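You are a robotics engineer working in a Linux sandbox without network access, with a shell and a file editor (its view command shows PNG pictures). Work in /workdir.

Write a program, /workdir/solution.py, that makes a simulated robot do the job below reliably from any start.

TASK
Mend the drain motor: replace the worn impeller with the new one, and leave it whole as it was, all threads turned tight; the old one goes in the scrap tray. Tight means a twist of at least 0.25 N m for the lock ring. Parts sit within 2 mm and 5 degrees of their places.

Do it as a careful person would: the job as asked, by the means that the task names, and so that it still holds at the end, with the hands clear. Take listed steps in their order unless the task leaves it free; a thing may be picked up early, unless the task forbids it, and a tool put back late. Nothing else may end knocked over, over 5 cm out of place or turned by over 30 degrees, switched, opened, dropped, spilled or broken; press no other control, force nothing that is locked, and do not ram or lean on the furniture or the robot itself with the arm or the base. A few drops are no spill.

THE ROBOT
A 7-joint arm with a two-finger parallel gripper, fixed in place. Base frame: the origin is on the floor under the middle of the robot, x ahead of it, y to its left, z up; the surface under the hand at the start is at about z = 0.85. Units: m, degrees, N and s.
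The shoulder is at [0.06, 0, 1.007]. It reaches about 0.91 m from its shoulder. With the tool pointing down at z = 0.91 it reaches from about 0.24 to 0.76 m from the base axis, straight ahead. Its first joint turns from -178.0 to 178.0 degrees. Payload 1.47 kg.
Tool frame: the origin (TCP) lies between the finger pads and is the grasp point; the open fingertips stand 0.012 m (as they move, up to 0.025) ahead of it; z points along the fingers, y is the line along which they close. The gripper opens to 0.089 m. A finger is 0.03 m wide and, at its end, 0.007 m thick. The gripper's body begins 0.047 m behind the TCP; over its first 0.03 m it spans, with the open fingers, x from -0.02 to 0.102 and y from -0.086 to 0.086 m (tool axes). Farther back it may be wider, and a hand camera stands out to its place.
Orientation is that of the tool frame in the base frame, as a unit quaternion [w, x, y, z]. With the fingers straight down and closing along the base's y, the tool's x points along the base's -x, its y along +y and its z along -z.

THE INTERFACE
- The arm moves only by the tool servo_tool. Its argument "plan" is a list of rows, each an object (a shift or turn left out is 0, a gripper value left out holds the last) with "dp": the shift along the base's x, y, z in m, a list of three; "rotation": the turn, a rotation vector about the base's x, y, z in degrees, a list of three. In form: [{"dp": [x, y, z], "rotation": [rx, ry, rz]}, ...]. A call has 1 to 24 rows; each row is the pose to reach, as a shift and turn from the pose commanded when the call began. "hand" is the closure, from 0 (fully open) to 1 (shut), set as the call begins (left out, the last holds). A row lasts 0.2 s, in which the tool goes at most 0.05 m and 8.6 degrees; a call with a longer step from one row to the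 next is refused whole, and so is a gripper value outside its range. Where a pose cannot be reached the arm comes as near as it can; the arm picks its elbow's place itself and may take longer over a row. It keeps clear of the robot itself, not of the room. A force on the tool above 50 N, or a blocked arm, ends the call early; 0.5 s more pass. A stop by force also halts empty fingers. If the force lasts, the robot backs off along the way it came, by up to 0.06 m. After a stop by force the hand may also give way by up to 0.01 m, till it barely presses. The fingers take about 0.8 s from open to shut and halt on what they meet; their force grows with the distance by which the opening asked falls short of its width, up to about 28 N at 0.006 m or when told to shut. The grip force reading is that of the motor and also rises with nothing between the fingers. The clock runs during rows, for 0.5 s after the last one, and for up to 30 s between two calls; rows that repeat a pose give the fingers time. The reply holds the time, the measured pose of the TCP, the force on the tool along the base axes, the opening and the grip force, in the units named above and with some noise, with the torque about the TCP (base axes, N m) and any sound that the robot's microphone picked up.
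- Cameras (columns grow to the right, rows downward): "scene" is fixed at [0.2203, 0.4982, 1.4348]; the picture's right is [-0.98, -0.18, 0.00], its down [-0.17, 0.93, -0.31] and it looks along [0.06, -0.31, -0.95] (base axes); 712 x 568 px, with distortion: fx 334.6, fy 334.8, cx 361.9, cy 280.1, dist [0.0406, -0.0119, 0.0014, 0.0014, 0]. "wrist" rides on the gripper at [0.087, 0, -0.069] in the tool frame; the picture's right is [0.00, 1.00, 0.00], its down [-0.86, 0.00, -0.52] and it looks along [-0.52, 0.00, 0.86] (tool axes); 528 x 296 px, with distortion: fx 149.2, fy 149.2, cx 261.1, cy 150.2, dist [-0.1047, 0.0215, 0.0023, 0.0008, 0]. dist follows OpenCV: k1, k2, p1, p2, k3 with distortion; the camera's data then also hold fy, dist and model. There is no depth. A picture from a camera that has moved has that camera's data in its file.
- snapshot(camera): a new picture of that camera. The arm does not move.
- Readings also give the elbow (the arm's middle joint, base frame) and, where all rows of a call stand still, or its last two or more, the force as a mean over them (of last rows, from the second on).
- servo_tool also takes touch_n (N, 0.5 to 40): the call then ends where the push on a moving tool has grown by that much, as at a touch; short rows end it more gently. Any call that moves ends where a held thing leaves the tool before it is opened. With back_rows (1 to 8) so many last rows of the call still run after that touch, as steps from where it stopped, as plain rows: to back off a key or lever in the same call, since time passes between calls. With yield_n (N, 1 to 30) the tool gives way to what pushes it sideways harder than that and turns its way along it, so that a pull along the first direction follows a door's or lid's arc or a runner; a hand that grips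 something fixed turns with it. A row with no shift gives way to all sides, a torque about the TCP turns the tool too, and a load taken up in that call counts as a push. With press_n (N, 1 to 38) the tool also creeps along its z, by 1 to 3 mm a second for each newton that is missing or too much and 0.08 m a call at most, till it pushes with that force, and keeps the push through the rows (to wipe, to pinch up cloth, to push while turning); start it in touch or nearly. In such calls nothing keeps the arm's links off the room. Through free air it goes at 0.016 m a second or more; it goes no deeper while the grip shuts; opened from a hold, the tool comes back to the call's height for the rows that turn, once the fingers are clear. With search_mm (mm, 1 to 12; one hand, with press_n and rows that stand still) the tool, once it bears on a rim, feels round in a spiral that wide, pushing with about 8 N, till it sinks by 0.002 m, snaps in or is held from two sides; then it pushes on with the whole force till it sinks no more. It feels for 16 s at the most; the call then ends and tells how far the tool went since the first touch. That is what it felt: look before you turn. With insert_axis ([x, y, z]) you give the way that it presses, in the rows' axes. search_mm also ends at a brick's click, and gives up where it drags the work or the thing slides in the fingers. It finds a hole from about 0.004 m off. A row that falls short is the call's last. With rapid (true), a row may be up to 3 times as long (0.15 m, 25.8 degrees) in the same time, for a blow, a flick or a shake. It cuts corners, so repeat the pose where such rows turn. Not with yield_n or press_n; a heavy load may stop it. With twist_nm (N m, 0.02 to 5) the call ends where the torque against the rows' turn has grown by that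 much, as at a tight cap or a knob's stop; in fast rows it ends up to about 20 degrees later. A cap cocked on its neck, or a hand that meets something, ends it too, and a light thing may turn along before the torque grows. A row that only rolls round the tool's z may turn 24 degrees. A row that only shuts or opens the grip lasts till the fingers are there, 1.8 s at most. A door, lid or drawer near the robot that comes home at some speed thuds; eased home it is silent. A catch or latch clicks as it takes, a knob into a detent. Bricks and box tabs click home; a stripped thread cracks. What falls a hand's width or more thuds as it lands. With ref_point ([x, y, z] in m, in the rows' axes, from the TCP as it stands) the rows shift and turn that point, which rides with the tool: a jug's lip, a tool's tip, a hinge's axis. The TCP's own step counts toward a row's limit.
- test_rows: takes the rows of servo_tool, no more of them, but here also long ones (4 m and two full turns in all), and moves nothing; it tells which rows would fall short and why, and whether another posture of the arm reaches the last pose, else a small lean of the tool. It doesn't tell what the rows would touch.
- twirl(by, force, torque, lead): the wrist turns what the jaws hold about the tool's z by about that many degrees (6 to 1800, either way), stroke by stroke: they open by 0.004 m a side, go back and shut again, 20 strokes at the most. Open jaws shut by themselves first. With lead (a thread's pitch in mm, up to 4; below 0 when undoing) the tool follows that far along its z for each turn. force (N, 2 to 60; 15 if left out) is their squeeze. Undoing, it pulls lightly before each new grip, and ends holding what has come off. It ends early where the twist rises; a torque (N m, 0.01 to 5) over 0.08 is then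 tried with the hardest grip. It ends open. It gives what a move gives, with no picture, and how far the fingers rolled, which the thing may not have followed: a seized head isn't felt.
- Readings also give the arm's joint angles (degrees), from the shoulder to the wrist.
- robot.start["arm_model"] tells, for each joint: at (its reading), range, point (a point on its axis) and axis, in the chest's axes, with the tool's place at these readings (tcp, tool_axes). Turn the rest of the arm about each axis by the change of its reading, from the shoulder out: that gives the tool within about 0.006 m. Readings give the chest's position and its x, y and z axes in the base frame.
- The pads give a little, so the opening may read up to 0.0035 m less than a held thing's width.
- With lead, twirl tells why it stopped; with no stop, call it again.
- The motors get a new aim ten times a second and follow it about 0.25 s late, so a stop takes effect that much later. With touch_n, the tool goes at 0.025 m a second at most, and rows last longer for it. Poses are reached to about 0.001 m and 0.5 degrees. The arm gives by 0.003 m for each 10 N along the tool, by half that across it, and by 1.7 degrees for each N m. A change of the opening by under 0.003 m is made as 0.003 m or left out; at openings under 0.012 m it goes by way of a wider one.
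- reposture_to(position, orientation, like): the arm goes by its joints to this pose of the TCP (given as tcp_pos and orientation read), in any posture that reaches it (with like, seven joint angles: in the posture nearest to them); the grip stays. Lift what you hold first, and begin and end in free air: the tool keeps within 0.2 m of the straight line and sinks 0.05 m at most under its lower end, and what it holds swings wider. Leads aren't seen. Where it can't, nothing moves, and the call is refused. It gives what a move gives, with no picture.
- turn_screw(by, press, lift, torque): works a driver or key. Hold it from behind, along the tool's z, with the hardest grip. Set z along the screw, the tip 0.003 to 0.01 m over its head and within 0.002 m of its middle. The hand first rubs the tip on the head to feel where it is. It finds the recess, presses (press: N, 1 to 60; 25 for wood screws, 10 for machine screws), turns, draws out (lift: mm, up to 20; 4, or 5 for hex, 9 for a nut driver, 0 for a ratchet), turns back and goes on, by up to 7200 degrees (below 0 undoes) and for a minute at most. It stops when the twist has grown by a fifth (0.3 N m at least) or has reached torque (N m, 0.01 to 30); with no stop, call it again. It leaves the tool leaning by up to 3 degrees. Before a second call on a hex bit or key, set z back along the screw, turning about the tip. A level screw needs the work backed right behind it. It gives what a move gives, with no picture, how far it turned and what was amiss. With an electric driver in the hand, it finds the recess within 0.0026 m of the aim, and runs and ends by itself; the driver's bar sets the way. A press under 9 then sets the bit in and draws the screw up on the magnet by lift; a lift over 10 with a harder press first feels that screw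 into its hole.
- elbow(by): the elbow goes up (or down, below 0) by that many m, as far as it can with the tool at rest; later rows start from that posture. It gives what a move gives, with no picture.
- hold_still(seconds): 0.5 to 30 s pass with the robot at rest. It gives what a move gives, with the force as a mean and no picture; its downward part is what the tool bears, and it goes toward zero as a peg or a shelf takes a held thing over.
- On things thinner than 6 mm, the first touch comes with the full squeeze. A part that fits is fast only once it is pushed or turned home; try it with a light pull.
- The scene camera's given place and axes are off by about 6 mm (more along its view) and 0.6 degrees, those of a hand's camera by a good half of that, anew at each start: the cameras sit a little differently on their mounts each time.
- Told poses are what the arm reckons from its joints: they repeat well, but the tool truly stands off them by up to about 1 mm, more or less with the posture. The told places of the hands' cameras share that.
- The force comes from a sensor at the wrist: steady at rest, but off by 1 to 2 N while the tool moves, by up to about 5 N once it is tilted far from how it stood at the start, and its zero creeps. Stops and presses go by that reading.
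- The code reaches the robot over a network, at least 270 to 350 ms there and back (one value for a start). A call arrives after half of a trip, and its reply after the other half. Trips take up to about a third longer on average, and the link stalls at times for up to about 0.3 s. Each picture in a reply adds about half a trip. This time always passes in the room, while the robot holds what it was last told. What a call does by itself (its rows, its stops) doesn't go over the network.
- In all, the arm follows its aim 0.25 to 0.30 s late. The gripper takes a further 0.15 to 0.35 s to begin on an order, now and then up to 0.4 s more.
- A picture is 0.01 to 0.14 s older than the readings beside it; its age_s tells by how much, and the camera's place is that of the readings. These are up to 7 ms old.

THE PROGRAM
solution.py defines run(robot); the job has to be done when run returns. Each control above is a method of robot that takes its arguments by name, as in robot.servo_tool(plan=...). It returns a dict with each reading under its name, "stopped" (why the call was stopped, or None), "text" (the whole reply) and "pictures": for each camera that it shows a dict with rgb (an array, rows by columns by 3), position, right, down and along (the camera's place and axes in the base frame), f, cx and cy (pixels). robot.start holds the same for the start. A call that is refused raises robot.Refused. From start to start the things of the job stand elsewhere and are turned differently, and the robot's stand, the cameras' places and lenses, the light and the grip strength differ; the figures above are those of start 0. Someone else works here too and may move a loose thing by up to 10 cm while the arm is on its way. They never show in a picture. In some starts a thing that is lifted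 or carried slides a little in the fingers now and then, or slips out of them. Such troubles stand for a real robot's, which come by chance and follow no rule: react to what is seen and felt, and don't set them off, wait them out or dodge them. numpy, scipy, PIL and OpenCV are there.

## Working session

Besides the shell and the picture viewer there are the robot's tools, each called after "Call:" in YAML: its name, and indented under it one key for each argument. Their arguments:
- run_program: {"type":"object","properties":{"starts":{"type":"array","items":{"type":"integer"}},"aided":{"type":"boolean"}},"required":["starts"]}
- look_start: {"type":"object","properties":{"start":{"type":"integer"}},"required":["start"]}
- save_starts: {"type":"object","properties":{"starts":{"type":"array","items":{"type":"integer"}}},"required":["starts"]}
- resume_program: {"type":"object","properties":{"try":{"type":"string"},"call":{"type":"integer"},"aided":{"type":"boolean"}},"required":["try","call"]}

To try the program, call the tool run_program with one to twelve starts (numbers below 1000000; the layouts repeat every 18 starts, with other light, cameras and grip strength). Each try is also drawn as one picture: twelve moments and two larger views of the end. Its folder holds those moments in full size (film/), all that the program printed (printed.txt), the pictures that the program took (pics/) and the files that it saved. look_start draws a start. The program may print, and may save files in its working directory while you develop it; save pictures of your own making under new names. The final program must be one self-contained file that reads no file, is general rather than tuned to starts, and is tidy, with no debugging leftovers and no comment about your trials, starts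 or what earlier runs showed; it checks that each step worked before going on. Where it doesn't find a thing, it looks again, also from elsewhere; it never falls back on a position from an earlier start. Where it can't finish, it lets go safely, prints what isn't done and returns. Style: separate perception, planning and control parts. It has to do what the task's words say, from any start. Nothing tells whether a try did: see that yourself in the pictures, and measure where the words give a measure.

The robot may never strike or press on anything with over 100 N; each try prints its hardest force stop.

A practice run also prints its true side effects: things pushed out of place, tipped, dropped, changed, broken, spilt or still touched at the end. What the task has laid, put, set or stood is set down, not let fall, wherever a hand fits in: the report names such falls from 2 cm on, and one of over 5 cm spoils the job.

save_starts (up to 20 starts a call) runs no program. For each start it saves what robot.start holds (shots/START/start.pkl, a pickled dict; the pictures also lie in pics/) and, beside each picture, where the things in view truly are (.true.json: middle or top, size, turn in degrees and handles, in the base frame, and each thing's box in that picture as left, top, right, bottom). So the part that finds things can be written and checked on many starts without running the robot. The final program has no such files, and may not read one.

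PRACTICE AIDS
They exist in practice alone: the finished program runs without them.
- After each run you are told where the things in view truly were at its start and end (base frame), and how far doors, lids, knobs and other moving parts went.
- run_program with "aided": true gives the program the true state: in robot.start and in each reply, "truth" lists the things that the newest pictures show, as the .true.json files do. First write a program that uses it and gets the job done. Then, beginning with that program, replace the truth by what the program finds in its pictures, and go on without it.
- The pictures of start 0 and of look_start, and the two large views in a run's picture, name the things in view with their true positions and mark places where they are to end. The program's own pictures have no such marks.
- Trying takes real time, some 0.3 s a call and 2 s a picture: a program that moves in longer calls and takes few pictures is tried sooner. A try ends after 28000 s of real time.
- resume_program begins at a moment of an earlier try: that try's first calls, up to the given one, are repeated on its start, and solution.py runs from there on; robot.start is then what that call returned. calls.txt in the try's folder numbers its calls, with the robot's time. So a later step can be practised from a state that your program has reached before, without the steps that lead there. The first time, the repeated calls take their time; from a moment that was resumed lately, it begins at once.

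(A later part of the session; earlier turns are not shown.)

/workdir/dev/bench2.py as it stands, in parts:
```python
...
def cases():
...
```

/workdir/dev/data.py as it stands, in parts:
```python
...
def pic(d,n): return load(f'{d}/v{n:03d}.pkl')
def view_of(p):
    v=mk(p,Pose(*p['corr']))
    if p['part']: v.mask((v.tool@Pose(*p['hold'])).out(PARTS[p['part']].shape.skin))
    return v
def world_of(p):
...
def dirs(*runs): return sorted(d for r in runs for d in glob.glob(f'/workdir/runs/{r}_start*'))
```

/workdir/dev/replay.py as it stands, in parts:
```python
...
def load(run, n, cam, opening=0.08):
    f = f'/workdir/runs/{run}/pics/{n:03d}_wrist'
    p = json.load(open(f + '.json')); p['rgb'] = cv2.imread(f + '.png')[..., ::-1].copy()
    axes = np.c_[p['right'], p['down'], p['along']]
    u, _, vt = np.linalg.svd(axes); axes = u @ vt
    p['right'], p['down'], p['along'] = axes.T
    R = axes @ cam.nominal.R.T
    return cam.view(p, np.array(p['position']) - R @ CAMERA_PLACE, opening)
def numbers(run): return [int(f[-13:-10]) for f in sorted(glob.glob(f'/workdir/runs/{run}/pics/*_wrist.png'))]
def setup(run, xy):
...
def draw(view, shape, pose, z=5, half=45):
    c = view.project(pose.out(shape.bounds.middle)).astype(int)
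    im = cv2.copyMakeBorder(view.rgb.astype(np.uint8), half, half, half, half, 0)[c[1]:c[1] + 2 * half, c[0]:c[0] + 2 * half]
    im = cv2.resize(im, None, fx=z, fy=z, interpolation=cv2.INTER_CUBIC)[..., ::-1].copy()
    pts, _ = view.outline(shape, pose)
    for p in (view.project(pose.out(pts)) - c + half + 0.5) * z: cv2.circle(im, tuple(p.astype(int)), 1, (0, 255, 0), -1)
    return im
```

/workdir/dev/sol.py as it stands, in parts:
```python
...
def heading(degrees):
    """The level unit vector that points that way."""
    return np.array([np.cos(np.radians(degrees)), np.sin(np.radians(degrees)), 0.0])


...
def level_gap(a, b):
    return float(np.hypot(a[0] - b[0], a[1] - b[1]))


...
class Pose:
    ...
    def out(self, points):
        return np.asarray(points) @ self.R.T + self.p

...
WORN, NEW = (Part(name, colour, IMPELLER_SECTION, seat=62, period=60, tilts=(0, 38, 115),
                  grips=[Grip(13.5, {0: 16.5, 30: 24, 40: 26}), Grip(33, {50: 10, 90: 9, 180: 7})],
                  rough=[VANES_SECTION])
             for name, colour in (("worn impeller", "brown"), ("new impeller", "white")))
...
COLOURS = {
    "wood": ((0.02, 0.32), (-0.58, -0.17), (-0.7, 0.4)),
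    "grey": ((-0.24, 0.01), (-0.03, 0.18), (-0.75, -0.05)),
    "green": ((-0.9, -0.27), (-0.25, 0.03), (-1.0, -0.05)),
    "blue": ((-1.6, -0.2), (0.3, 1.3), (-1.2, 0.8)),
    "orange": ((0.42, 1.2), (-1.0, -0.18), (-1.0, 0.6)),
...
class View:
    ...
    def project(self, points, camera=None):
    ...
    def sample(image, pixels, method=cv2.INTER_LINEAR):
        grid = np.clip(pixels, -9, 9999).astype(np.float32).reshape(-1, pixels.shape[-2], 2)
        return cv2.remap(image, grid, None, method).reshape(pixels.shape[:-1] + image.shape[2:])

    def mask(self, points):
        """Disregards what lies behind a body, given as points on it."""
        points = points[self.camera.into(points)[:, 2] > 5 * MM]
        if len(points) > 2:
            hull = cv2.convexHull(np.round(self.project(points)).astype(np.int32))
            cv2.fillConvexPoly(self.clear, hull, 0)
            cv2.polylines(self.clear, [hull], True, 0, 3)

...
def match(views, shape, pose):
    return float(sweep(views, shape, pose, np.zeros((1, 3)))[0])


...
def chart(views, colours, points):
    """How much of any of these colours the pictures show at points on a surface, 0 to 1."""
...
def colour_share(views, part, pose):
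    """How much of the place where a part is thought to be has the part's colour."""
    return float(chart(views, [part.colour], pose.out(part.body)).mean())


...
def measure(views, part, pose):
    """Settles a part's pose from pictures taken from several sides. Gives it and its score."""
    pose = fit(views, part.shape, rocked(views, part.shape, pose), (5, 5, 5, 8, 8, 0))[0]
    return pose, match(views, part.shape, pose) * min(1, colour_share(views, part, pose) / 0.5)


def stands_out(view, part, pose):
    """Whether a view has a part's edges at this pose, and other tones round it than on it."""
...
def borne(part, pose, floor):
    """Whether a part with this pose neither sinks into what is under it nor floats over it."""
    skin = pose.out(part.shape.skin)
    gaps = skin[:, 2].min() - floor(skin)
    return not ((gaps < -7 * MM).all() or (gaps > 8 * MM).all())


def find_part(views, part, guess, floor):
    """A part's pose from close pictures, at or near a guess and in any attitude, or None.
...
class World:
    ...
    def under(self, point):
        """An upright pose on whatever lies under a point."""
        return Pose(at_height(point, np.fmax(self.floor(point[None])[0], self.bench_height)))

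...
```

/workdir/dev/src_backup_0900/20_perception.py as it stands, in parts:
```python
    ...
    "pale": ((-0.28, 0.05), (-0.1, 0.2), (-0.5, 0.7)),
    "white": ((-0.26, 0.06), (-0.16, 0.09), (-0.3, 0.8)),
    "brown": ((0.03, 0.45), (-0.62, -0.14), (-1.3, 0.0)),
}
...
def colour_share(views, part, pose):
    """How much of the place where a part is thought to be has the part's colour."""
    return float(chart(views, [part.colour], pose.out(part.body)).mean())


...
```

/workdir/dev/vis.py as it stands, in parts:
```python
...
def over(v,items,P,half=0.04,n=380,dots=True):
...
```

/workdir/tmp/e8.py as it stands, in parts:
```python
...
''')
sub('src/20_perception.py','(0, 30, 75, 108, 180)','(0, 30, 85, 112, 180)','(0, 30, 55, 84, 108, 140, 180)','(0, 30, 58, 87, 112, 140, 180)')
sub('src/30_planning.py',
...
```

```bash
cd /workdir && cat > tmp/r4018.py <<'EOF'
import sys; sys.path.insert(0,'/workdir/dev')
from replay import *
import sol
run='044_start4018'
cam,w=setup(run,(0.444,0.326))
print(w.motor.p, w.board.p)
ims=[]
for a,b in ((197,200),(421,423)):
    views=[load(run,a,cam),load(run,b,cam)]
    guess=w.under(np.array([0.445,0.315,0.87]))
    log=[]; f=sol.measure
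    def m(*a):
        r=f(*a); log.append(r); return r
    sol.measure=m; r=sol.find_part(views,NEW,guess,w.floor); sol.measure=f
    print('result', r and r.p)
    log.sort(key=lambda e:-match(views,NEW.shape,e[0]))
    for p,s in log[:5]:
        print(p.p, f'tilt {p.tilt:.0f} score {s:.2f} match {match(views,NEW.shape,p):.2f}', [round(match([v],NEW.shape,p),2) for v in views], 'colour', [round(colour_share([v],NEW,p),2) for v in views], 'borne',borne(NEW,p,w.floor), 'stands',[stands_out(v,NEW,p) for v in views])
    p=log[0][0]
    for v in views:
        t=v.sample(v.tones,v.project(p.out(NEW.body))); print('  tones', np.percentile(t,[10,50,90],axis=0).T.round(2).tolist())
        ims.append(draw(v,NEW.shape,p,z=5,half=36))
cv2.imwrite('tmp/a.png',np.hstack(ims))
EOF
python tmp/r4018.py; cat dev/bench.py; cat dev/data.py; cat dev/bench2.py
```

```text
[0.402 0.368 0.861] [0.444 0.326 0.861]
result None
[0.454 0.321 0.873] tilt 1 score 0.30 match 0.62 [0.49, 0.75] colour [0.26, 0.22] borne True stands [np.False_, np.True_]
[0.454 0.321 0.873] tilt 1 score 0.30 match 0.62 [0.49, 0.75] colour [0.25, 0.22] borne True stands [np.False_, np.True_]
[0.454 0.321 0.873] tilt 1 score 0.30 match 0.62 [0.49, 0.75] colour [0.26, 0.23] borne True stands [np.False_, np.True_]
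[0.454 0.321 0.873] tilt 1 score 0.30 match 0.62 [0.49, 0.75] colour [0.25, 0.23] borne True stands [np.False_, np.True_]
[0.454 0.321 0.873] tilt 1 score 0.30 match 0.62 [0.49, 0.75] colour [0.25, 0.23] borne True stands [np.False_, np.True_]
  tones [[-0.39, -0.07, 0.02], [-0.17, -0.07, 0.46], [-0.75, -0.5, 0.07]]
  tones [[-0.04, 0.0, 0.12], [-0.18, -0.13, -0.09], [-1.1, -0.65, 0.18]]
result [0.455 0.32  0.873]
[0.455 0.32  0.873] tilt 2 score 0.59 match 0.63 [0.63, 0.62] colour [0.51, 0.43] borne True stands [np.False_, np.False_]
[0.455 0.32  0.873] tilt 2 score 0.59 match 0.63 [0.63, 0.62] colour [0.52, 0.41] borne True stands [np.False_, np.False_]
[0.455 0.32  0.873] tilt 2 score 0.59 match 0.63 [0.63, 0.62] colour [0.53, 0.41] borne True stands [np.False_, np.False_]
[0.455 0.32  0.873] tilt 2 score 0.59 match 0.63 [0.63, 0.62] colour [0.53, 0.41] borne True stands [np.False_, np.False_]
[0.455 0.32  0.873] tilt 2 score 0.59 match 0.63 [0.63, 0.62] colour [0.53, 0.41] borne True stands [np.False_, np.False_]
  tones [[-0.11, -0.1, -0.05], [-0.05, -0.03, -0.01], [-0.94, -0.3, 0.25]]
  tones [[-0.15, -0.09, -0.05], [-0.04, -0.01, 0.02], [-0.76, -0.39, 0.48]]
from data import *
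import multiprocessing as mp, time, collections, pickle
cv2.setNumThreads(1)
def cases():
    out=[]
    for d in dirs(*[f'{k:03d}' for k in range(17,60)]):
        if not os.path.exists(d+'/log.txt'): continue
        for l in open(d+'/log.txt'):
            m=re.match(r"\[\d+s v(\d+)\] locate \['([a-z ]+)'\] .{9} \[.*\] tilt",l)
            if m: out.append((d,int(m[1]),m[2]))
    return out
def one(a):
    k,(d,n,name),r=a
    part=PARTS[name]; ps=[pic(d,n-1),pic(d,n)]; t=ps[1]['truth'][name]
    try: w=world_of(ps[1])
    except KeyError: return None
    views=[view_of(p) for p in ps]
    rng=np.random.default_rng(k*7+int(r*1000))
    g=w.under(np.array(t['centre'])+r*heading(rng.uniform(0,360)))
    t0=time.process_time(); pose=find_part(views,part,g,w.floor); t0=time.process_time()-t0
    if pose is None: return name,t['tilt']>5,'none',f'{d[-12:]} v{n} r{r} truetilt {t["tilt"]}',t0
    e=(pose.out(part.shape.bounds.middle)-t['centre'])/MM
    ok=np.linalg.norm(e)<4 and abs(pose.tilt-t['tilt'])<(3.5 if t['tilt']<1 else 9)
    return name,t['tilt']>5,'ok' if ok else 'wrong',f'{d[-12:]} v{n} r{r} e {e.round(1)} tilt {pose.tilt:.0f}/{t["tilt"]} s {measure(views,part,pose)[1]:.2f}',t0
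if __name__=='__main__':
    cs=cases(); step=int(sys.argv[1]); rs=[float(x) for x in sys.argv[2:]]
    jobs=[(k,c,rs[(k//step)%len(rs)]) for k,c in enumerate(cs) if k%step==0]
    print(len(cs),len(jobs))
    C=collections.Counter(); T=[]
    with mp.Pool(2) as P:
        for r in P.imap(one,jobs):
            if r:
                C[r[:3]]+=1; T.append(r[4])
                if r[2]!='ok': print(r[0],r[2],r[3],flush=True)
    for k in sorted(C): print(k,C[k])
    print('cpu',np.mean(T),max(T))
import sys,glob,re,os; sys.path.insert(0,'/workdir/dev')
from vis import *
PARTS={p.name:p for p in (RING,COVER,WORN,NEW)}
def pic(d,n): return load(f'{d}/v{n:03d}.pkl')
def view_of(p):
    v=mk(p,Pose(*p['corr']))
    if p['part']: v.mask((v.tool@Pose(*p['hold'])).out(PARTS[p['part']].shape.skin))
    return v
def world_of(p):
    T=p['truth']; b=T['drain motor board']; m=T['drain motor body']
    board=Pose([*b['centre'][:2],0.861],turn(UP,b['yaw']))
    if board.R[:,1]@board.p<0: board=Pose(board.p,board.R@turn(UP,180))
    w=World(board,Pose([*m['centre'][:2],0.861],turn(UP,m['yaw'])))
    if 'scrap tray' in T: t=T['scrap tray']; w.tray=Pose([*t['centre'][:2],0.861],turn(UP,t['yaw']))
    w.mounted=[]
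    for n,q in PARTS.items():
        t=T.get(n)
        if t is None:
            if q is WORN: w.mounted.append(q)
            continue
        if p['part']==n: continue
        if level_gap(t['centre'],m['centre'])<0.004: w.mounted.append(q)
        else: w.loose[q]=Pose(np.array(t['centre'])-q.shape.bounds.middle)
    return w
def dirs(*runs): return sorted(d for r in runs for d in glob.glob(f'/workdir/runs/{r}_start*'))
from data import *
import multiprocessing as mp, time, collections, pickle
cv2.setNumThreads(1)
def cases():
    if os.path.exists('/workdir/dev/pairs.pkl'): return pickle.load(open('/workdir/dev/pairs.pkl','rb'))
    out=[]
    for d in dirs(*[f'{k:03d}' for k in range(17,60)]):
        fs=sorted(glob.glob(d+'/v*.pkl')); prev=None; count=collections.Counter()
        for n,f in enumerate(fs,1):
            p=load(f)
            if prev and not p['part'] and not prev['part'] and min(p['width'],prev['width'])>0.07:
                a,b=np.array(prev['tcp']),np.array(p['tcp'])
                if abs(wrap(bearing(p['right'])-bearing(prev['right'])))>44 and max(a[2],b[2])<1.05:
                    for name in PARTS:
                        t=p['truth'].get(name)
                        if t and t['tilt']>5 and max(level_gap(a,t['centre']),level_gap(b,t['centre']))<0.045 and 'drain motor board' in p['truth']:
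                            key=(name,tuple(t['centre'])); count[key]+=1
                            if count[key]<=4: out.append((d,n,name))
            prev=p
    pickle.dump(out,open('/workdir/dev/pairs.pkl','wb'))
    return out
def one(a):
    k,(d,n,name)=a
    part=PARTS[name]; ps=[pic(d,n-1),pic(d,n)]; t=ps[1]['truth'][name]
    w=world_of(ps[1]); views=[view_of(p) for p in ps]
    rng=np.random.default_rng(k)
    g=w.under(np.array(t['centre'])+0.015*heading(rng.uniform(0,360)))
    t0=time.process_time(); pose=find_part(views,part,g,w.floor); t0=time.process_time()-t0
    if pose is None: return name,'none',f'{d[14:]} v{n} truetilt {t["tilt"]}',t0
    e=(pose.out(part.shape.bounds.middle)-t['centre'])/MM
    ok=np.linalg.norm(e)<4 and abs(pose.tilt-t['tilt'])<9
    return name,'ok' if ok else 'wrong',f'{d[14:]} v{n} e {e.round(1)} tilt {pose.tilt:.0f}/{t["tilt"]} s {measure(views,part,pose)[1]:.2f}',t0
if __name__=='__main__':
    cs=cases(); print(len(cs))
    C=collections.Counter(); T=[]
    with mp.Pool(2) as P:
        for r in P.imap(one,[c for c in enumerate(cs) if re.search(sys.argv[1],c[1][2])]):
            C[r[:2]]+=1; T.append(r[3])
            if r[1]!='ok': print(*r[:3],flush=True)
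    print(sorted(C.items())); print('cpu',np.mean(T),max(T))
```

View /workdir/tmp/a.png

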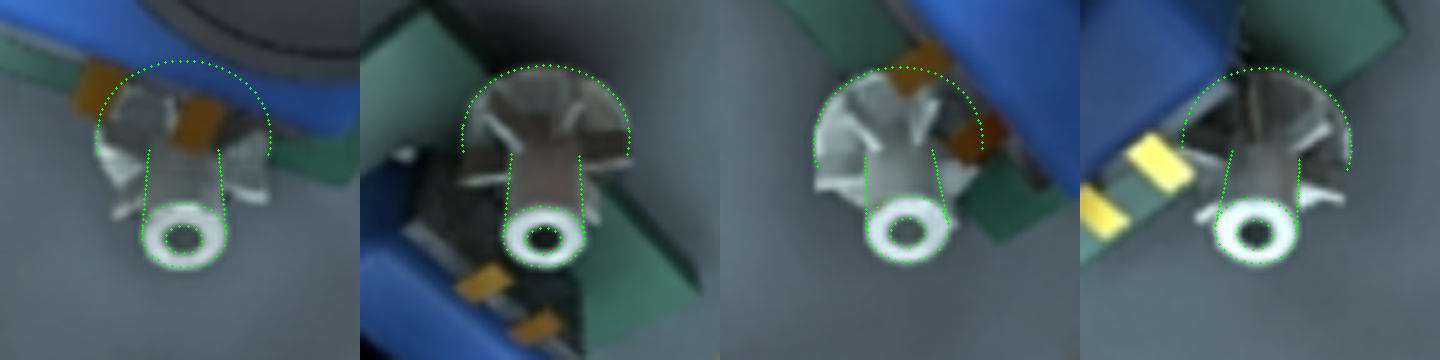

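```bash
cd /workdir/dev && nproc && cat vis.py | head -20 && cat > bench4.py <<'EOF'
# new impeller only: positives, tilted positives and negatives, for several shade allowances
import sys; from data import *
import sol, bench, bench2, multiprocessing as mp, collections, time
cv2.setNumThreads(1)
def use(shade):
    def share(views, part, pose):
        keep = sol.COLOURS[part.colour]
        sol.COLOURS[part.colour] = (keep[0], keep[1], (keep[2][0] - shade, keep[2][1]))
        try: return float(chart(views, [part.colour], pose.out(part.body)).mean())
        finally: sol.COLOURS[part.colour] = keep
    sol.colour_share = share
SH = (0, 0.4, 0.7)
def pos(a):
    out = []
    for s in SH: use(s); r = bench.one(a); out.append(r and r[2])
    return a[1], out
def tilted(a):
    out = []
    for s in SH: use(s); out.append(bench2.one(a)[1])
    return a[1], out
def neg(a):
    k, (d, n) = a
    ps = [pic(d, n - 1), pic(d, n)]
    try: w = world_of(ps[1])
    except KeyError: return
    views = [view_of(p) for p in ps]; rng = np.random.default_rng(k)
    c = np.array(ps[1]['tcp']); g = w.under(c + rng.uniform(0, 0.06) * heading(rng.uniform(0, 360)))
    t = ps[1]['truth'].get(NEW.name)
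    if t and level_gap(t['centre'], g.p) < 0.12: return
    for view, other in itertools.product(views, w.loose):
        if other is not NEW and k % 2: view.mask(w.loose[other].out(other.shape.skin))
    out = []
    for s in SH:
        use(s); log = []; f = sol.measure
        def m(*a): r = f(*a); log.append(r); return r
        sol.measure = m; r = sol.find_part(views, NEW, g, w.floor); sol.measure = f
        out.append((round(max(s - 0.2 * (not borne(NEW, p, w.floor)) for p, s in log), 2), r is not None))
    return (d[14:], n), out
if __name__ == '__main__':
    with mp.Pool(2) as P:
        if sys.argv[1] == 'pos':
            cs = [c for c in bench.cases() if c[2] == NEW.name][::int(sys.argv[2])]
            for name, f, jobs in (('upright', pos, [(k, c, 0.02) for k, c in enumerate(cs)]),
                                  ('tilted', tilted, [c for c in enumerate(bench2.cases()) if c[1][2] == NEW.name])):
                C = collections.Counter()
                for c, out in P.imap(f, jobs):
                    C[tuple(out)] += 1
                    if len(set(out)) > 1: print(c, out, flush=True)
                print(name, dict(C), flush=True)
        else:
            cs = []
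            for d in dirs(*[f'{k:03d}' for k in range(17, 60)]):
                if os.path.exists(d + '/log.txt'):
                    for l in open(d + '/log.txt'):
                        m = re.match(r"\[\d+s v(\d+)\] (measure_motor|locate \['(pump|lock|worn))", l)
                        if m: cs.append((d, int(m[1])))
            R = [r for r in P.imap(neg, list(enumerate(cs))[::int(sys.argv[2])]) if r]
            print(len(cs), len(R))
            for i, s in enumerate(SH):
                R.sort(key=lambda r: -r[1][i][0])
                print(s, 'false finds', sum(r[1][i][1] for r in R), [r[1][i][0] for r in R[:10]], R[0][0], R[1][0])
EOF
time timeout 560 python bench4.py neg 16
```

```text
2
import sys; sys.path.insert(0,'/workdir/dev')
from tools import *
from sol import *
import time
np.set_printoptions(precision=2,suppress=True,linewidth=170)
AL=unit([-0.5172,0,0.8558]); NOM=Pose([0.087,0,-0.069],np.array([[0,1,0],np.cross(AL,[0,1,0]),AL]).T)
def mk(p,corr=None):
    C=np.array([p['right'],p['down'],p['along']]).T
    tool=Pose(p['tcp'],C@NOM.R.T); cam=tool@NOM
    if corr is not None: cam=cam@corr
    v=View(p,cam); v.tool=tool
    for b in hand_boxes(p['width']): v.mask(tool.out(b.skin(0.01)))
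    return v
def over(v,items,P,half=0.04,n=380,dots=True):
    P=np.asarray(P,float); e=v.camera.p; a=unit(P-e); r=np.cross(a,UP)
    if np.linalg.norm(r)<0.15: r=-v.camera.R[:,0]+a*(a@v.camera.R[:,0])
    r=unit(r); d=np.cross(a,r); t=np.linspace(-half,half,n); X,Y=np.meshgrid(t,t)
    uv=v.project(P+X[...,None]*r+Y[...,None]*d)
    im=v.sample(v.rgb,uv,cv2.INTER_CUBIC)*(0.6+0.4*v.sample(v.clear,uv))[...,None]
    im=np.clip(im*170/np.percentile(v.rgb,90),0,255).astype(np.uint8)[...,::-1].copy()
real	9m20.011s
user	0m0.643s
sys	0m0.066s
```

```bash
cd /workdir/dev && pkill -f bench4.py; export OMP_NUM_THREADS=1 OPENBLAS_NUM_THREADS=1; (time python bench4.py neg 12; time python bench4.py pos 3) > ../tmp/bench4.txt 2>&1; cat ../tmp/bench4.txt
```

```text
Still running in the background as job /tmp/bash_jobs.1000/da72aedfa977 (pid 13234).
```

```bash
cat /workdir/tmp/bench4.txt; ps aux | grep bench4 | head -5
```

```text
965 55
0 false finds 5 [0.57, 0.54, 0.5, 0.49, 0.49, 0.48, 0.48, 0.47, 0.42, 0.41] ('022_start7', 44) ('032_start373', 57)
0.4 false finds 5 [0.57, 0.54, 0.5, 0.5, 0.49, 0.49, 0.49, 0.48, 0.47, 0.44] ('022_start7', 44) ('032_start373', 57)
0.7 false finds 5 [0.57, 0.54, 0.5, 0.5, 0.49, 0.49, 0.49, 0.48, 0.47, 0.44] ('022_start7', 44) ('032_start373', 57)

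real	10m11.156s
user	19m41.915s
sys	0m0.493s
agent    13579  0.0  0.0   4320  2672 ?        S    09:55   0:00 grep bench4
```

```bash
cat /workdir/tmp/bench4.txt
```

```text
965 55
0 false finds 5 [0.57, 0.54, 0.5, 0.49, 0.49, 0.48, 0.48, 0.47, 0.42, 0.41] ('022_start7', 44) ('032_start373', 57)
0.4 false finds 5 [0.57, 0.54, 0.5, 0.5, 0.49, 0.49, 0.49, 0.48, 0.47, 0.44] ('022_start7', 44) ('032_start373', 57)
0.7 false finds 5 [0.57, 0.54, 0.5, 0.5, 0.49, 0.49, 0.49, 0.48, 0.47, 0.44] ('022_start7', 44) ('032_start373', 57)

real	10m11.156s
user	19m41.915s
sys	0m0.493s
```

```bash
cd /workdir/dev; cat ../tmp/bench4.txt | tail -n +9; python - <<'EOF'
import bench, bench2
print(len([c for c in bench.cases() if c[2]=='new impeller'])//3, len([c for c in bench2.cases() if c[2]=='new impeller']))
EOF
```

```text
upright {('ok', 'ok', 'ok'): 92, ('none', 'none', 'none'): 1, ('wrong', 'wrong', 'wrong'): 1}
93 48
```

```bash
cd /workdir/dev; export OMP_NUM_THREADS=1 OPENBLAS_NUM_THREADS=1; cat > ../tmp/fp.py <<'EOF'
import sys; sys.path.insert(0,'/workdir/dev')
from data import *
import sol
from replay import draw
cs = []
for d in dirs(*[f'{k:03d}' for k in range(17, 60)]):
    if os.path.exists(d + '/log.txt'):
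        for l in open(d + '/log.txt'):
            m = re.match(r"\[\d+s v(\d+)\] (measure_motor|locate \['(pump|lock|worn))", l)
            if m: cs.append((d, int(m[1]), m[2]))
ims=[]
for k,(d,n,what) in list(enumerate(cs))[::12]:
    ps = [pic(d, n - 1), pic(d, n)]
    try: w = world_of(ps[1])
    except KeyError: continue
    views = [view_of(p) for p in ps]; rng = np.random.default_rng(k)
    c = np.array(ps[1]['tcp']); g = w.under(c + rng.uniform(0, 0.06) * heading(rng.uniform(0, 360)))
    t = ps[1]['truth'].get(NEW.name)
    if t and level_gap(t['centre'], g.p) < 0.12: continue
    for view, other in itertools.product(views, w.loose):
        if other is not NEW: view.mask(w.loose[other].out(other.shape.skin))
    r=find_part(views,NEW,g,w.floor)
    if r:
        print(d[14:],n,what,r.p,round(r.tilt),round(measure(views,NEW,r)[1],2),[p.name for p in w.mounted],flush=True)
        ims.append(np.vstack([draw(v,NEW.shape,r,z=4,half=36) for v in views]))
        cv2.imwrite('/workdir/tmp/a.png',np.hstack(ims))
print('done',len(ims))
EOF
timeout 570 python ../tmp/fp.py; cat ../tmp/bench4.txt | tail -n +9
```

```text
022_start7 44 locate ['lock [0.107 0.506 0.881] 94 0.58 ['pump cover', 'worn impeller']
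upright {('ok', 'ok', 'ok'): 92, ('none', 'none', 'none'): 1, ('wrong', 'wrong', 'wrong'): 1}Traceback (most recent call last):
  File "/workdir/dev/../tmp/fp.py", line 25, in <module>
    ims.append(np.vstack([draw(v,NEW.shape,r,z=4,half=36) for v in views]))
                          ~~~~^^^^^^^^^^^^^^^^^^^^^^^^^^^
  File "/workdir/dev/replay.py", line 27, in draw
    im = cv2.resize(im, None, fx=z, fy=z, interpolation=cv2.INTER_CUBIC)[..., ::-1].copy()
         ~~~~~~~~~~^^^^^^^^^^^^^^^^^^^^^^^^^^^^^^^^^^^^^^^^^^^^^^^^^^^^^
cv2.error: OpenCV(4.12.0) /io/opencv/modules/imgproc/src/resize.cpp:4208: error: (-215:Assertion failed) !ssize.empty() in function 'resize'
```

```bash
cd /workdir/dev; export OMP_NUM_THREADS=1 OPENBLAS_NUM_THREADS=1; python - <<'EOF'
p='/workdir/tmp/fp.py'; s=open(p).read()
s=s.replace("ims.append(np.vstack([draw(v,NEW.shape,r,z=4,half=36) for v in views]))","print('   off guess',round(level_gap(r.p,g.p)*1000),'per view',[round(match([v],NEW.shape,r),2) for v in views]); ims.append(np.vstack([over(v,[(NEW.shape,r)],r.out(NEW.shape.bounds.middle),n=280) for v in views]))")
open(p,'w').write(s)
EOF
sed -n 20,34p vis.py; timeout 570 python ../tmp/fp.py; cat ../tmp/bench4.txt | tail -n +9
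```

```text
    im=np.clip(im*170/np.percentile(v.rgb,90),0,255).astype(np.uint8)[...,::-1].copy()
    D=np.linalg.norm(P-e)
    for sh,pose in items:
        pts,_=v.outline(sh,pose,2.0); w=pose.out(pts)-e; w=w/(w@a)[:,None]*D
        for x,y in zip(w@r,w@d): cv2.circle(im,(int((x/half+1)/2*(n-1)*8),int((y/half+1)/2*(n-1)*8)),8,(0,255,255),-1,cv2.LINE_AA,3)
    return im
def tpose(t):
    return Pose([*t['centre'][:2],t['foot_top_z'][0]],turn(UP,t['yaw']))
022_start7 44 locate ['lock [0.107 0.506 0.881] 94 0.58 ['pump cover', 'worn impeller']
   off guess 45 per view [0.0, 0.57]
025_start1 15 measure_motor [0.423 0.234 0.944] 4 0.47 ['lock ring', 'pump cover', 'worn impeller']
   off guess 13 per view [0.49, 0.47]
032_start373 57 locate ['pump [0.256 0.601 0.867] 82 0.54 ['worn impeller']
   off guess 50 per view [0.0, 0.54]
done 3
upright {('ok', 'ok', 'ok'): 92, ('none', 'none', 'none'): 1, ('wrong', 'wrong', 'wrong'): 1}
tilted {('ok', 'ok', 'ok'): 47, ('wrong', 'wrong', 'wrong'): 1}

real	38m3.508s
user	69m16.138s
sys	0m1.210s
```

```bash
cd /workdir && python - <<'EOF'
p='src/20_perception.py'; s=open(p).read()
old='''    "white": ((-0.26, 0.06), (-0.16, 0.09), (-0.3, 0.8)),
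'''
assert old in s
s=s.replace(old,old+'''    "shaded white": ((-0.26, 0.06), (-0.16, 0.09), (-1.0, 0.8)),
''')
old='''    """How much of the place where a part is thought to be has the part's colour."""
    return float(chart(views, [part.colour], pose.out(part.body)).mean())
'''
assert old in s
s=s.replace(old,'''    """How much of the place where a part is thought to be has its colour, in light or shade."""
    colour = "shaded white" if part.colour == "white" else part.colour
    return float(chart(views, [colour], pose.out(part.body)).mean())
''')
open(p,'w').write(s)
EOF
grep -n "COLOURS" src/*.py; dev/build.sh final; diff dev/final_0850.py solution.py; python dev/names.py
cat > tmp/r4018b.py <<'EOF'
import sys; sys.path.insert(0,'/workdir/dev')
from replay import *
run='044_start4018'
cam,w=setup(run,(0.444,0.326))
ns=[n for n in numbers(run) if 190<n<425]
V={n:load(run,n,cam) for n in ns}
at=np.array([0.454,0.321,0.87])
for a,b in zip(ns,ns[1:]):
    views=[V[a],V[b]]
    if all(level_gap(v.tool.p,at)<0.06 and v.tool.p[2]<1.0 for v in views):
        r=find_part(views,NEW,w.under(at+[0.01,-0.008,0]),w.floor)
        print(a,b,r and (r.p,round(r.tilt),round(measure(views,NEW,r)[1],2)),flush=True)
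EOF
python tmp/r4018b.py
```

```text
src/20_perception.py:8:COLOURS = {
src/20_perception.py:76:        low, high = np.array(COLOURS[colour], np.float32).T
371a372
>     "shaded white": ((-0.26, 0.06), (-0.16, 0.09), (-1.0, 0.8)),
666,667c667,669
<     """How much of the place where a part is thought to be has the part's colour."""
<     return float(chart(views, [part.colour], pose.out(part.body)).mean())
---
>     """How much of the place where a part is thought to be has its colour, in light or shade."""
>     colour = "shaded white" if part.colour == "white" else part.colour
>     return float(chart(views, [colour], pose.out(part.body)).mean())
undefined set()
unused []
long []
197 200 (array([0.454, 0.321, 0.873]), 1, 0.62)
212 215 (array([0.454, 0.321, 0.873]), 0, 0.65)
243 246 (array([0.454, 0.321, 0.873]), 1, 0.57)
253 256 (array([0.454, 0.321, 0.872]), 0, 0.66)
288 291 (array([0.454, 0.322, 0.873]), 1, 0.59)
298 301 (array([0.454, 0.321, 0.873]), 1, 0.58)
335 338 (array([0.454, 0.321, 0.873]), 1, 0.62)
344 347 (array([0.454, 0.321, 0.873]), 1, 0.58)
381 384 (array([0.455, 0.321, 0.873]), 0, 0.62)
390 393 (array([0.454, 0.321, 0.872]), 0, 0.63)
421 423 (array([0.455, 0.32 , 0.873]), 2, 0.63)
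```

```bash
cd /workdir && cp solution.py dev/final_1040.py && grep -cE "open\(|pickle|truth|imwrite|imread|np\.load|np\.save" solution.py
```

```text
0
```

Call:
run_program:
  starts: [5004,5005,5006,5007,5008,5009,5010,5011,5012]

```text
start 5004: the program ran to its end; ended at 635 s after 257 calls; force stops 0; side effects: none; picture: runs/046_start5004/film.png
truly, at the start (base frame, m): drain motor body middle [0.419, 0.479, 0.901], turned -62.0 degrees; new impeller middle [0.454, 0.348, 0.876], turned -135.0 degrees; pump cover middle [0.419, 0.479, 0.952], turned -62.0 degrees; lock ring middle [0.419, 0.479, 0.935], turned -62.0 degrees; worn impeller middle [0.419, 0.479, 0.938], turned -62.0 degrees; scrap top [0.576, 0.342, 0.865], turned -44.0 degrees; laundry brush middle [0.127, 0.735, 0.871], turned -35.0 degrees; drain motor board middle [0.409, 0.502, 0.855], turned -44.0 degrees; leaflet middle [0.436, 0.719, 0.997], turned -45.0 degrees
truly, at the end (base frame, m): drain motor body middle [0.419, 0.479, 0.901], turned -63.0 degrees; new impeller middle [0.419, 0.48, 0.938], turned -122.0 degrees; pump cover middle [0.419, 0.48, 0.952], turned -63.0 degrees; lock ring middle [0.419, 0.479, 0.935], turned -13.0 degrees; worn impeller middle [0.573, 0.345, 0.88], turned -69.0 degrees; scrap top [0.576, 0.342, 0.865], turned -44.0 degrees; drain motor board middle [0.408, 0.502, 0.855], turned -44.0 degrees; scrap tray middle [0.576, 0.342, 0.872], turned -44.0 degrees
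truly, parts that move: press ram slides from 0 (shut) to 52 (open) mm: -0 at the start, -0 to -0 on the way, -0 at the end; button press lever turns from 0 (shut) to 45 (open) degrees: -0 at the start, -0 to -0 on the way, -0 at the end; sealer arm turns from -28 (shut) to 0 (open) degrees: -28 at the start, -28 to -28 on the way, -28 at the end; ultrasonic timer turns from 0 (shut) to 270 (open) degrees: 0 at the start, 0 to 0 on the way, 0 at the end
The drain motor is mended.

start 5005: the program ran to its end; ended at 661 s after 260 calls; force stops 0; side effects: none; picture: runs/046_start5005/film.png
truly, at the start (base frame, m): drain motor body middle [0.423, 0.233, 0.901], turned -44.0 degrees; new impeller middle [0.357, 0.333, 0.876], turned 161.0 degrees; pump cover middle [0.423, 0.233, 0.952], turned -44.0 degrees; lock ring middle [0.423, 0.233, 0.935], turned -44.0 degrees; scrap top [0.573, 0.124, 0.865], turned -45.0 degrees; leaflet middle [0.436, 0.507, 0.997], turned -45.0 degrees; drain motor board middle [0.408, 0.287, 0.855], turned -45.0 degrees; sealer arm middle [0.48, 0.586, 1.021], turned to -28.0 degrees (shut -28.0, open 0.0); button press lever middle [0.703, 0.348, 1.142], turned to -0.0 degrees (shut 0.0, open 45.0); laundry brush middle [0.127, 0.523, 0.871], turned -35.0 degrees; press ram middle [0.686, 0.375, 0.998], slid to -0.0 (shut 0.0, open 0.052); scrap tray middle [0.573, 0.124, 0.872], turned -45.0 degrees
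truly, at the end (base frame, m): drain motor body middle [0.423, 0.234, 0.901], turned -44.0 degrees; pump cover middle [0.423, 0.235, 0.952], turned -46.0 degrees; lock ring middle [0.423, 0.234, 0.935], turned 10.0 degrees; worn impeller middle [0.57, 0.127, 0.88], turned -50.0 degrees; scrap top [0.573, 0.124, 0.865], turned -45.0 degrees; drain motor board middle [0.408, 0.287, 0.855], turned -45.0 degrees; scrap tray middle [0.573, 0.124, 0.872], turned -45.0 degrees; leaflet middle [0.436, 0.507, 0.997], turned -45.0 degrees; button press lever middle [0.703, 0.348, 1.142], turned to -0.0 degrees (shut 0.0, open 45.0); press ram middle [0.686, 0.375, 0.998], slid to -0.0 (shut 0.0, open 0.052); sealer arm middle [0.48, 0.586, 1.021], turned to -28.0 degrees (shut -28.0, open 0.0)
truly, parts that move: sealer arm turns from -28 (shut) to 0 (open) degrees: -28 at the start, -28 to -28 on the way, -28 at the end; button press lever turns from 0 (shut) to 45 (open) degrees: -0 at the start, -0 to -0 on the way, -0 at the end; press ram slides from 0 (shut) to 52 (open) mm: -0 at the start, -0 to -0 on the way, -0 at the end; ultrasonic timer turns from 0 (shut) to 270 (open) degrees: 0 at the start, 0 to 0 on the way, 0 at the end; print key slides from 0 (shut) to 3 (open) mm: -0 at the start, -0 to -0 on the way, -0 at the end
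The drain motor is mended.

start 5006: the program ran to its end; ended at 677 s after 273 calls; force stops 0; side effects: none; picture: runs/046_start5006/film.png
truly, at the start (base frame, m): drain motor body middle [0.28, 0.425, 0.901], turned -31.0 degrees; new impeller middle [0.303, 0.26, 0.872], turned -83.0 degrees; pump cover middle [0.28, 0.425, 0.952], turned -31.0 degrees; lock ring middle [0.28, 0.425, 0.935], turned -31.0 degrees; scrap top [0.523, 0.284, 0.865], turned 174.0 degrees; scrap tray middle [0.523, 0.284, 0.872], turned 174.0 degrees; drain motor board middle [0.35, 0.364, 0.855], turned -45.0 degrees; button blank middle [0.665, -0.014, 0.859], turned -45.0 degrees; button press lever middle [0.632, 0.419, 1.142], turned to -0.0 degrees (shut 0.0, open 45.0); belt buckle middle [0.704, 0.011, 0.857], turned -45.0 degrees; press ram middle [0.615, 0.446, 0.998], slid to -0.0 (shut 0.0, open 0.052); button blank middle [0.693, -0.042, 0.859], turned -45.0 degrees; button tray middle [0.707, -0.028, 0.862], turned -45.0 degrees
truly, at the end (base frame, m): drain motor body middle [0.28, 0.426, 0.901], turned -31.0 degrees; new impeller middle [0.28, 0.426, 0.938], turned -91.0 degrees; pump cover middle [0.28, 0.426, 0.952], turned -33.0 degrees; lock ring middle [0.28, 0.426, 0.935], turned 17.0 degrees; worn impeller middle [0.523, 0.263, 0.88], turned -21.0 degrees; scrap top [0.523, 0.285, 0.865], turned 174.0 degrees; drain motor board middle [0.35, 0.364, 0.855], turned -45.0 degrees; leaflet middle [0.365, 0.578, 0.997], turned -45.0 degrees; scrap tray middle [0.523, 0.285, 0.872], turned 174.0 degrees; laundry brush middle [0.056, 0.594, 0.871], turned -35.0 degrees; press ram middle [0.615, 0.446, 0.998], slid to -0.0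 (shut 0.0, open 0.052)
truly, parts that move: button press lever turns from 0 (shut) to 45 (open) degrees: -0 at the start, -0 to -0 on the way, -0 at the end; press ram slides from 0 (shut) to 52 (open) mm: -0 at the start, -0 to -0 on the way, -0 at the end; ultrasonic timer turns from 0 (shut) to 270 (open) degrees: 0 at the start, 0 to 0 on the way, 0 at the end; till key 1 slides from 0 (shut) to 3 (open) mm: -0 at the start, -0 to -0 on the way, -0 at the end; till key 4 slides from 0 (shut) to 3 (open) mm: -0 at the start, -0 to -0 on the way, -0 at the end; till key 2 slides from 0 (shut) to 3 (open) mm: -0 at the start, -0 to -0 on the way, -0 at the end
The drain motor is mended.

start 5007: the program ran to its end; ended at 642 s after 255 calls; force stops 0; side effects: none; picture: runs/046_start5007/film.png
truly, at the start (base frame, m): drain motor body middle [0.348, 0.47, 0.901], turned -48.0 degrees; new impeller middle [0.267, 0.388, 0.876], turned 3.0 degrees; pump cover middle [0.348, 0.47, 0.952], turned -48.0 degrees; lock ring middle [0.348, 0.47, 0.935], turned -48.0 degrees; worn impeller middle [0.348, 0.47, 0.938], turned -48.0 degrees; scrap top [0.514, 0.271, 0.865], turned -45.0 degrees; laundry brush middle [0.057, 0.665, 0.871], turned -35.0 degrees; drain motor board middle [0.35, 0.435, 0.855], turned -45.0 degrees
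truly, at the end (base frame, m): drain motor body middle [0.348, 0.471, 0.901], turned -48.0 degrees; pump cover middle [0.348, 0.472, 0.952], turned -49.0 degrees; lock ring middle [0.348, 0.471, 0.935], turned 9.0 degrees; worn impeller middle [0.516, 0.269, 0.88], turned -49.0 degrees; scrap top [0.514, 0.271, 0.865], turned -45.0 degrees; drain motor board middle [0.35, 0.435, 0.855], turned -45.0 degrees; scrap tray middle [0.514, 0.271, 0.872], turned -45.0 degrees; leaflet middle [0.365, 0.648, 0.997], turned -45.0 degrees; button press lever middle [0.632, 0.489, 1.142], turned to -0.0 degrees (shut 0.0, open 45.0); press ram middle [0.615, 0.516, 0.998], slid to -0.0 (shut 0.0, open 0.052); sealer heat dial middle [0.446, 0.644, 0.886], turned to 0.0 degrees (shut 0.0, open 240.0); sealer arm middle [0.41, 0.727, 1.021], turned to -28.0 degrees (shut -28.0, open 0.0)
truly, parts that move: button press lever turns from 0 (shut) to 45 (open) degrees: -0 at the start, -0 to -0 on the way, -0 at the end; press ram slides from 0 (shut) to 52 (open) mm: -0 at the start, -0 to -0 on the way, -0 at the end; sealer heat dial turns from 0 (shut) to 240 (open) degrees: 0 at the start, 0 to 0 on the way, 0 at the end; sealer arm turns from -28 (shut) to 0 (open) degrees: -28 at the start, -28 to -28 on the way, -28 at the end; ultrasonic timer turns from 0 (shut) to 270 (open) degrees: 0 at the start, 0 to 0 on the way, 0 at the end; print key slides from 0 (shut) to 3 (open) mm: -0 at the start, -0 to -0 on the way, -0 at the end; printer switch turns from 0 (shut) to 50 (open) degrees: -0 at the start, -0 to -0 on the way, -0 at the end
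The drain motor is mended.

start 5008: the program ran to its end; ended at 678 s after 260 calls; force stops 0; side effects: none; picture: runs/046_start5008/film.png
truly, at the start (base frame, m): drain motor body middle [0.4, 0.369, 0.901], turned -53.0 degrees; new impeller middle [0.512, 0.133, 0.876], turned -90.0 degrees; pump cover middle [0.4, 0.369, 0.952], turned -53.0 degrees; lock ring middle [0.4, 0.369, 0.935], turned -53.0 degrees; scrap top [0.612, 0.258, 0.865], turned -39.0 degrees; leaflet middle [0.471, 0.542, 0.997], turned -45.0 degrees; drain motor board middle [0.443, 0.326, 0.855], turned -43.0 degrees; laundry brush middle [0.162, 0.559, 0.871], turned -35.0 degrees; scrap tray middle [0.612, 0.258, 0.872], turned -39.0 degrees; button press lever middle [0.738, 0.383, 1.142], turned to -0.0 degrees (shut 0.0, open 45.0)
truly, at the end (base frame, m): drain motor body middle [0.4, 0.37, 0.901], turned -53.0 degrees; pump cover middle [0.399, 0.37, 0.952], turned -51.0 degrees; lock ring middle [0.4, 0.37, 0.935], turned 2.0 degrees; worn impeller middle [0.6, 0.239, 0.88], turned -49.0 degrees; scrap top [0.612, 0.258, 0.865], turned -39.0 degrees; drain motor board middle [0.443, 0.326, 0.855], turned -43.0 degrees; leaflet middle [0.471, 0.542, 0.997], turned -45.0 degrees; scrap tray middle [0.612, 0.258, 0.872], turned -39.0 degrees; laundry brush middle [0.162, 0.559, 0.871], turned -35.0 degrees; button press lever middle [0.738, 0.383, 1.142], turned to -0.0 degrees (shut 0.0, open 45.0); press ram middle [0.721, 0.41, 0.998], slid to -0.0 (shut 0.0, open 0.052)
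truly, parts that move: button press lever turns from 0 (shut) to 45 (open) degrees: -0 at the start, -0 to -0 on the way, -0 at the end; press ram slides from 0 (shut) to 52 (open) mm: -0 at the start, -0 to -0 on the way, -0 at the end; ultrasonic timer turns from 0 (shut) to 270 (open) degrees: 0 at the start, 0 to 0 on the way, 0 at the end; printer switch turns from 0 (shut) to 50 (open) degrees: -0 at the start, -0 to -0 on the way, -0 at the end; sealer heat dial turns from 0 (shut) to 240 (open) degrees: 0 at the start, 0 to 0 on the way, 0 at the end; laundry scale tare button slides from 0 (shut) to 2 (open) mm: -0 at the start, -0 to -0 on the way, -0 at the end
The drain motor is mended.

start 5009: the program ran to its end; ended at 656 s after 262 calls; force stops 0; side effects: none; picture: runs/046_start5009/film.png
truly, at the start (base frame, m): drain motor body middle [0.381, 0.421, 0.901], turned -35.0 degrees; new impeller middle [0.433, 0.296, 0.876], turned -89.0 degrees; pump cover middle [0.381, 0.421, 0.952], turned -35.0 degrees; lock ring middle [0.381, 0.421, 0.935], turned -35.0 degrees; scrap top [0.505, 0.193, 0.865], turned -100.0 degrees; scrap tray middle [0.505, 0.193, 0.872], turned -100.0 degrees; drain motor board middle [0.385, 0.4, 0.855], turned -45.0 degrees; button press lever middle [0.668, 0.454, 1.142], turned to -0.0 degrees (shut 0.0, open 45.0)
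truly, at the end (base frame, m): drain motor body middle [0.381, 0.422, 0.901], turned -35.0 degrees; pump cover middle [0.381, 0.422, 0.952], turned -38.0 degrees; lock ring middle [0.381, 0.422, 0.935], turned 24.0 degrees; worn impeller middle [0.505, 0.194, 0.88], turned -40.0 degrees; scrap top [0.505, 0.193, 0.865], turned -100.0 degrees; drain motor board middle [0.385, 0.4, 0.855], turned -45.0 degrees; scrap tray middle [0.505, 0.193, 0.872], turned -100.0 degrees; leaflet middle [0.4, 0.613, 0.997], turned -45.0 degrees; button press lever middle [0.668, 0.454, 1.142], turned to -0.0 degrees (shut 0.0, open 45.0); press ram middle [0.65, 0.481, 0.998], slid to -0.0 (shut 0.0, open 0.052); sealer arm middle [0.445, 0.692, 1.021], turned to -28.0 degrees (shut -28.0, open 0.0)
truly, parts that move: button press lever turns from 0 (shut) to 45 (open) degrees: -0 at the start, -0 to -0 on the way, -0 at the end; press ram slides from 0 (shut) to 52 (open) mm: -0 at the start, -0 to -0 on the way, -0 at the end; sealer arm turns from -28 (shut) to 0 (open) degrees: -28 at the start, -28 to -28 on the way, -28 at the end; ultrasonic timer turns from 0 (shut) to 270 (open) degrees: 0 at the start, 0 to 0 on the way, 0 at the end; laundry scale tare button slides from 0 (shut) to 2 (open) mm: -0 at the start, -0 to -0 on the way, -0 at the end
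The drain motor is mended.

start 5010: the program ran to its end; ended at 686 s after 258 calls; force stops 0; side effects: none; picture: runs/046_start5010/film.png
truly, at the start (base frame, m): drain motor body middle [0.381, 0.378, 0.901], turned -66.0 degrees; new impeller middle [0.472, 0.286, 0.876], turned 59.0 degrees; pump cover middle [0.381, 0.378, 0.952], turned -66.0 degrees; lock ring middle [0.381, 0.378, 0.935], turned -66.0 degrees; scrap top [0.534, 0.23, 0.865], turned -47.0 degrees; drain motor board middle [0.374, 0.398, 0.855], turned -47.0 degrees; scrap tray middle [0.534, 0.23, 0.872], turned -47.0 degrees; button press lever middle [0.703, 0.489, 1.142], turned to -0.0 degrees (shut 0.0, open 45.0); leaflet middle [0.436, 0.648, 0.997], turned -45.0 degrees; press ram middle [0.686, 0.516, 0.998], slid to -0.0 (shut 0.0, open 0.052)
truly, at the end (base frame, m): drain motor body middle [0.382, 0.378, 0.901], turned -66.0 degrees; pump cover middle [0.382, 0.379, 0.952], turned -70.0 degrees; lock ring middle [0.382, 0.378, 0.935], turned -21.0 degrees; worn impeller middle [0.531, 0.232, 0.88], turned -71.0 degrees; scrap top [0.534, 0.23, 0.865], turned -47.0 degrees; drain motor board middle [0.374, 0.399, 0.855], turned -47.0 degrees; scrap tray middle [0.534, 0.23, 0.872], turned -47.0 degrees; leaflet middle [0.436, 0.648, 0.997], turned -45.0 degrees; button press lever middle [0.703, 0.489, 1.142], turned to -0.0 degrees (shut 0.0, open 45.0)
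truly, parts that move: button press lever turns from 0 (shut) to 45 (open) degrees: -0 at the start, -0 to -0 on the way, -0 at the end; press ram slides from 0 (shut) to 52 (open) mm: -0 at the start, -0 to -0 on the way, -0 at the end; ultrasonic timer turns from 0 (shut) to 270 (open) degrees: 0 at the start, 0 to 0 on the way, 0 at the end
The drain motor is mended.

start 5011: the program ran to its end; ended at 633 s after 254 calls; force stops 0; side effects: none; picture: runs/046_start5011/film.png
truly, at the start (base frame, m): drain motor body middle [0.32, 0.45, 0.901], turned -35.0 degrees; new impeller middle [0.367, 0.27, 0.876], turned -3.0 degrees; pump cover middle [0.32, 0.45, 0.952], turned -35.0 degrees; lock ring middle [0.32, 0.45, 0.935], turned -35.0 degrees; worn impeller middle [0.32, 0.45, 0.938], turned -35.0 degrees; scrap top [0.481, 0.217, 0.865], turned 144.0 degrees; scrap tray middle [0.481, 0.217, 0.872], turned 144.0 degrees; drain motor board middle [0.358, 0.386, 0.855], turned -46.0 degrees; button press lever middle [0.668, 0.454, 1.142], turned to -0.0 degrees (shut 0.0, open 45.0); press ram middle [0.651, 0.481, 0.998], slid to -0.0 (shut 0.0, open 0.052); button blank middle [0.7, 0.021, 0.859], turned -45.0 degrees; ultrasonic timer middle [0.794, 0.277, 0.896], turned to 0.0 degrees (shut 0.0, open 270.0); leaflet middle [0.401, 0.613, 0.997], turned -45.0 degrees; belt buckle middle [0.739, 0.046, 0.857], turned -45.0 degrees
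truly, at the end (base frame, m): drain motor body middle [0.319, 0.451, 0.901], turned -35.0 degrees; new impeller middle [0.319, 0.45, 0.938], turned 26.0 degrees; pump cover middle [0.32, 0.451, 0.952], turned -36.0 degrees; lock ring middle [0.319, 0.451, 0.935], turned 12.0 degrees; worn impeller middle [0.482, 0.216, 0.88], turned -31.0 degrees; scrap top [0.48, 0.217, 0.865], turned 144.0 degrees; drain motor board middle [0.358, 0.386, 0.855], turned -46.0 degrees; leaflet middle [0.401, 0.613, 0.997], turned -45.0 degrees; scrap tray middle [0.48, 0.217, 0.872], turned 144.0 degrees; laundry brush middle [0.092, 0.629, 0.871], turned -35.0 degrees; sealer arm middle [0.445, 0.692, 1.021], turned to -28.0 degrees (shut -28.0, open 0.0); button press lever middle [0.668, 0.454, 1.142], turned to -0.0 degrees (shut 0.0, open 45.0); press ram middle [0.651, 0.481, 0.998], slid to -0.0 (shut 0.0, open 0.052)
truly, parts that move: button press lever turns from 0 (shut) to 45 (open) degrees: -0 at the start, -0 to -0 on the way, -0 at the end; press ram slides from 0 (shut) to 52 (open) mm: -0 at the start, -0 to -0 on the way, -0 at the end; ultrasonic timer turns from 0 (shut) to 270 (open) degrees: 0 at the start, 0 to 0 on the way, 0 at the end; sealer arm turns from -28 (shut) to 0 (open) degrees: -28 at the start, -28 to -28 on the way, -28 at the end; printer switch turns from 0 (shut) to 50 (open) degrees: -0 at the start, -0 to -0 on the way, -0 at the end; laundry scale tare button slides from 0 (shut) to 2 (open) mm: -0 at the start, -0 to -0 on the way, -0 at the end
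The drain motor is mended.

start 5012: the program ran to its end; ended at 687 s after 259 calls; force stops 0; side effects: none; picture: runs/046_start5012/film.png
truly, at the start (base frame, m): drain motor body middle [0.411, 0.403, 0.901], turned -50.0 degrees; new impeller middle [0.554, 0.355, 0.876], turned 15.0 degrees; pump cover middle [0.411, 0.403, 0.952], turned -50.0 degrees; lock ring middle [0.411, 0.403, 0.935], turned -50.0 degrees; scrap top [0.561, 0.254, 0.865], turned -46.0 degrees; scrap tray middle [0.561, 0.254, 0.872], turned -46.0 degrees
truly, at the end (base frame, m): drain motor body middle [0.41, 0.404, 0.901], turned -50.0 degrees; pump cover middle [0.41, 0.404, 0.952], turned -49.0 degrees; lock ring middle [0.41, 0.404, 0.935], turned -2.0 degrees; worn impeller middle [0.558, 0.256, 0.88], turned -46.0 degrees; scrap top [0.56, 0.254, 0.865], turned -46.0 degrees; drain motor board middle [0.4, 0.422, 0.855], turned -46.0 degrees; scrap tray middle [0.56, 0.254, 0.872], turned -46.0 degrees; leaflet middle [0.436, 0.648, 0.997], turned -45.0 degrees; button press lever middle [0.703, 0.489, 1.142], turned to -0.0 degrees (shut 0.0, open 45.0)
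truly, parts that move: button press lever turns from 0 (shut) to 45 (open) degrees: -0 at the start, -0 to -0 on the way, -0 at the end; press ram slides from 0 (shut) to 52 (open) mm: -0 at the start, -0 to -0 on the way, -0 at the end; sealer arm turns from -28 (shut) to 0 (open) degrees: -28 at the start, -28 to -28 on the way, -28 at the end; ultrasonic timer turns from 0 (shut) to 270 (open) degrees: 0 at the start, 0 to 0 on the way, 0 at the end; print key slides from 0 (shut) to 3 (open) mm: -0 at the start, -0 to -0 on the way, -0 at the end
The drain motor is mended.
```

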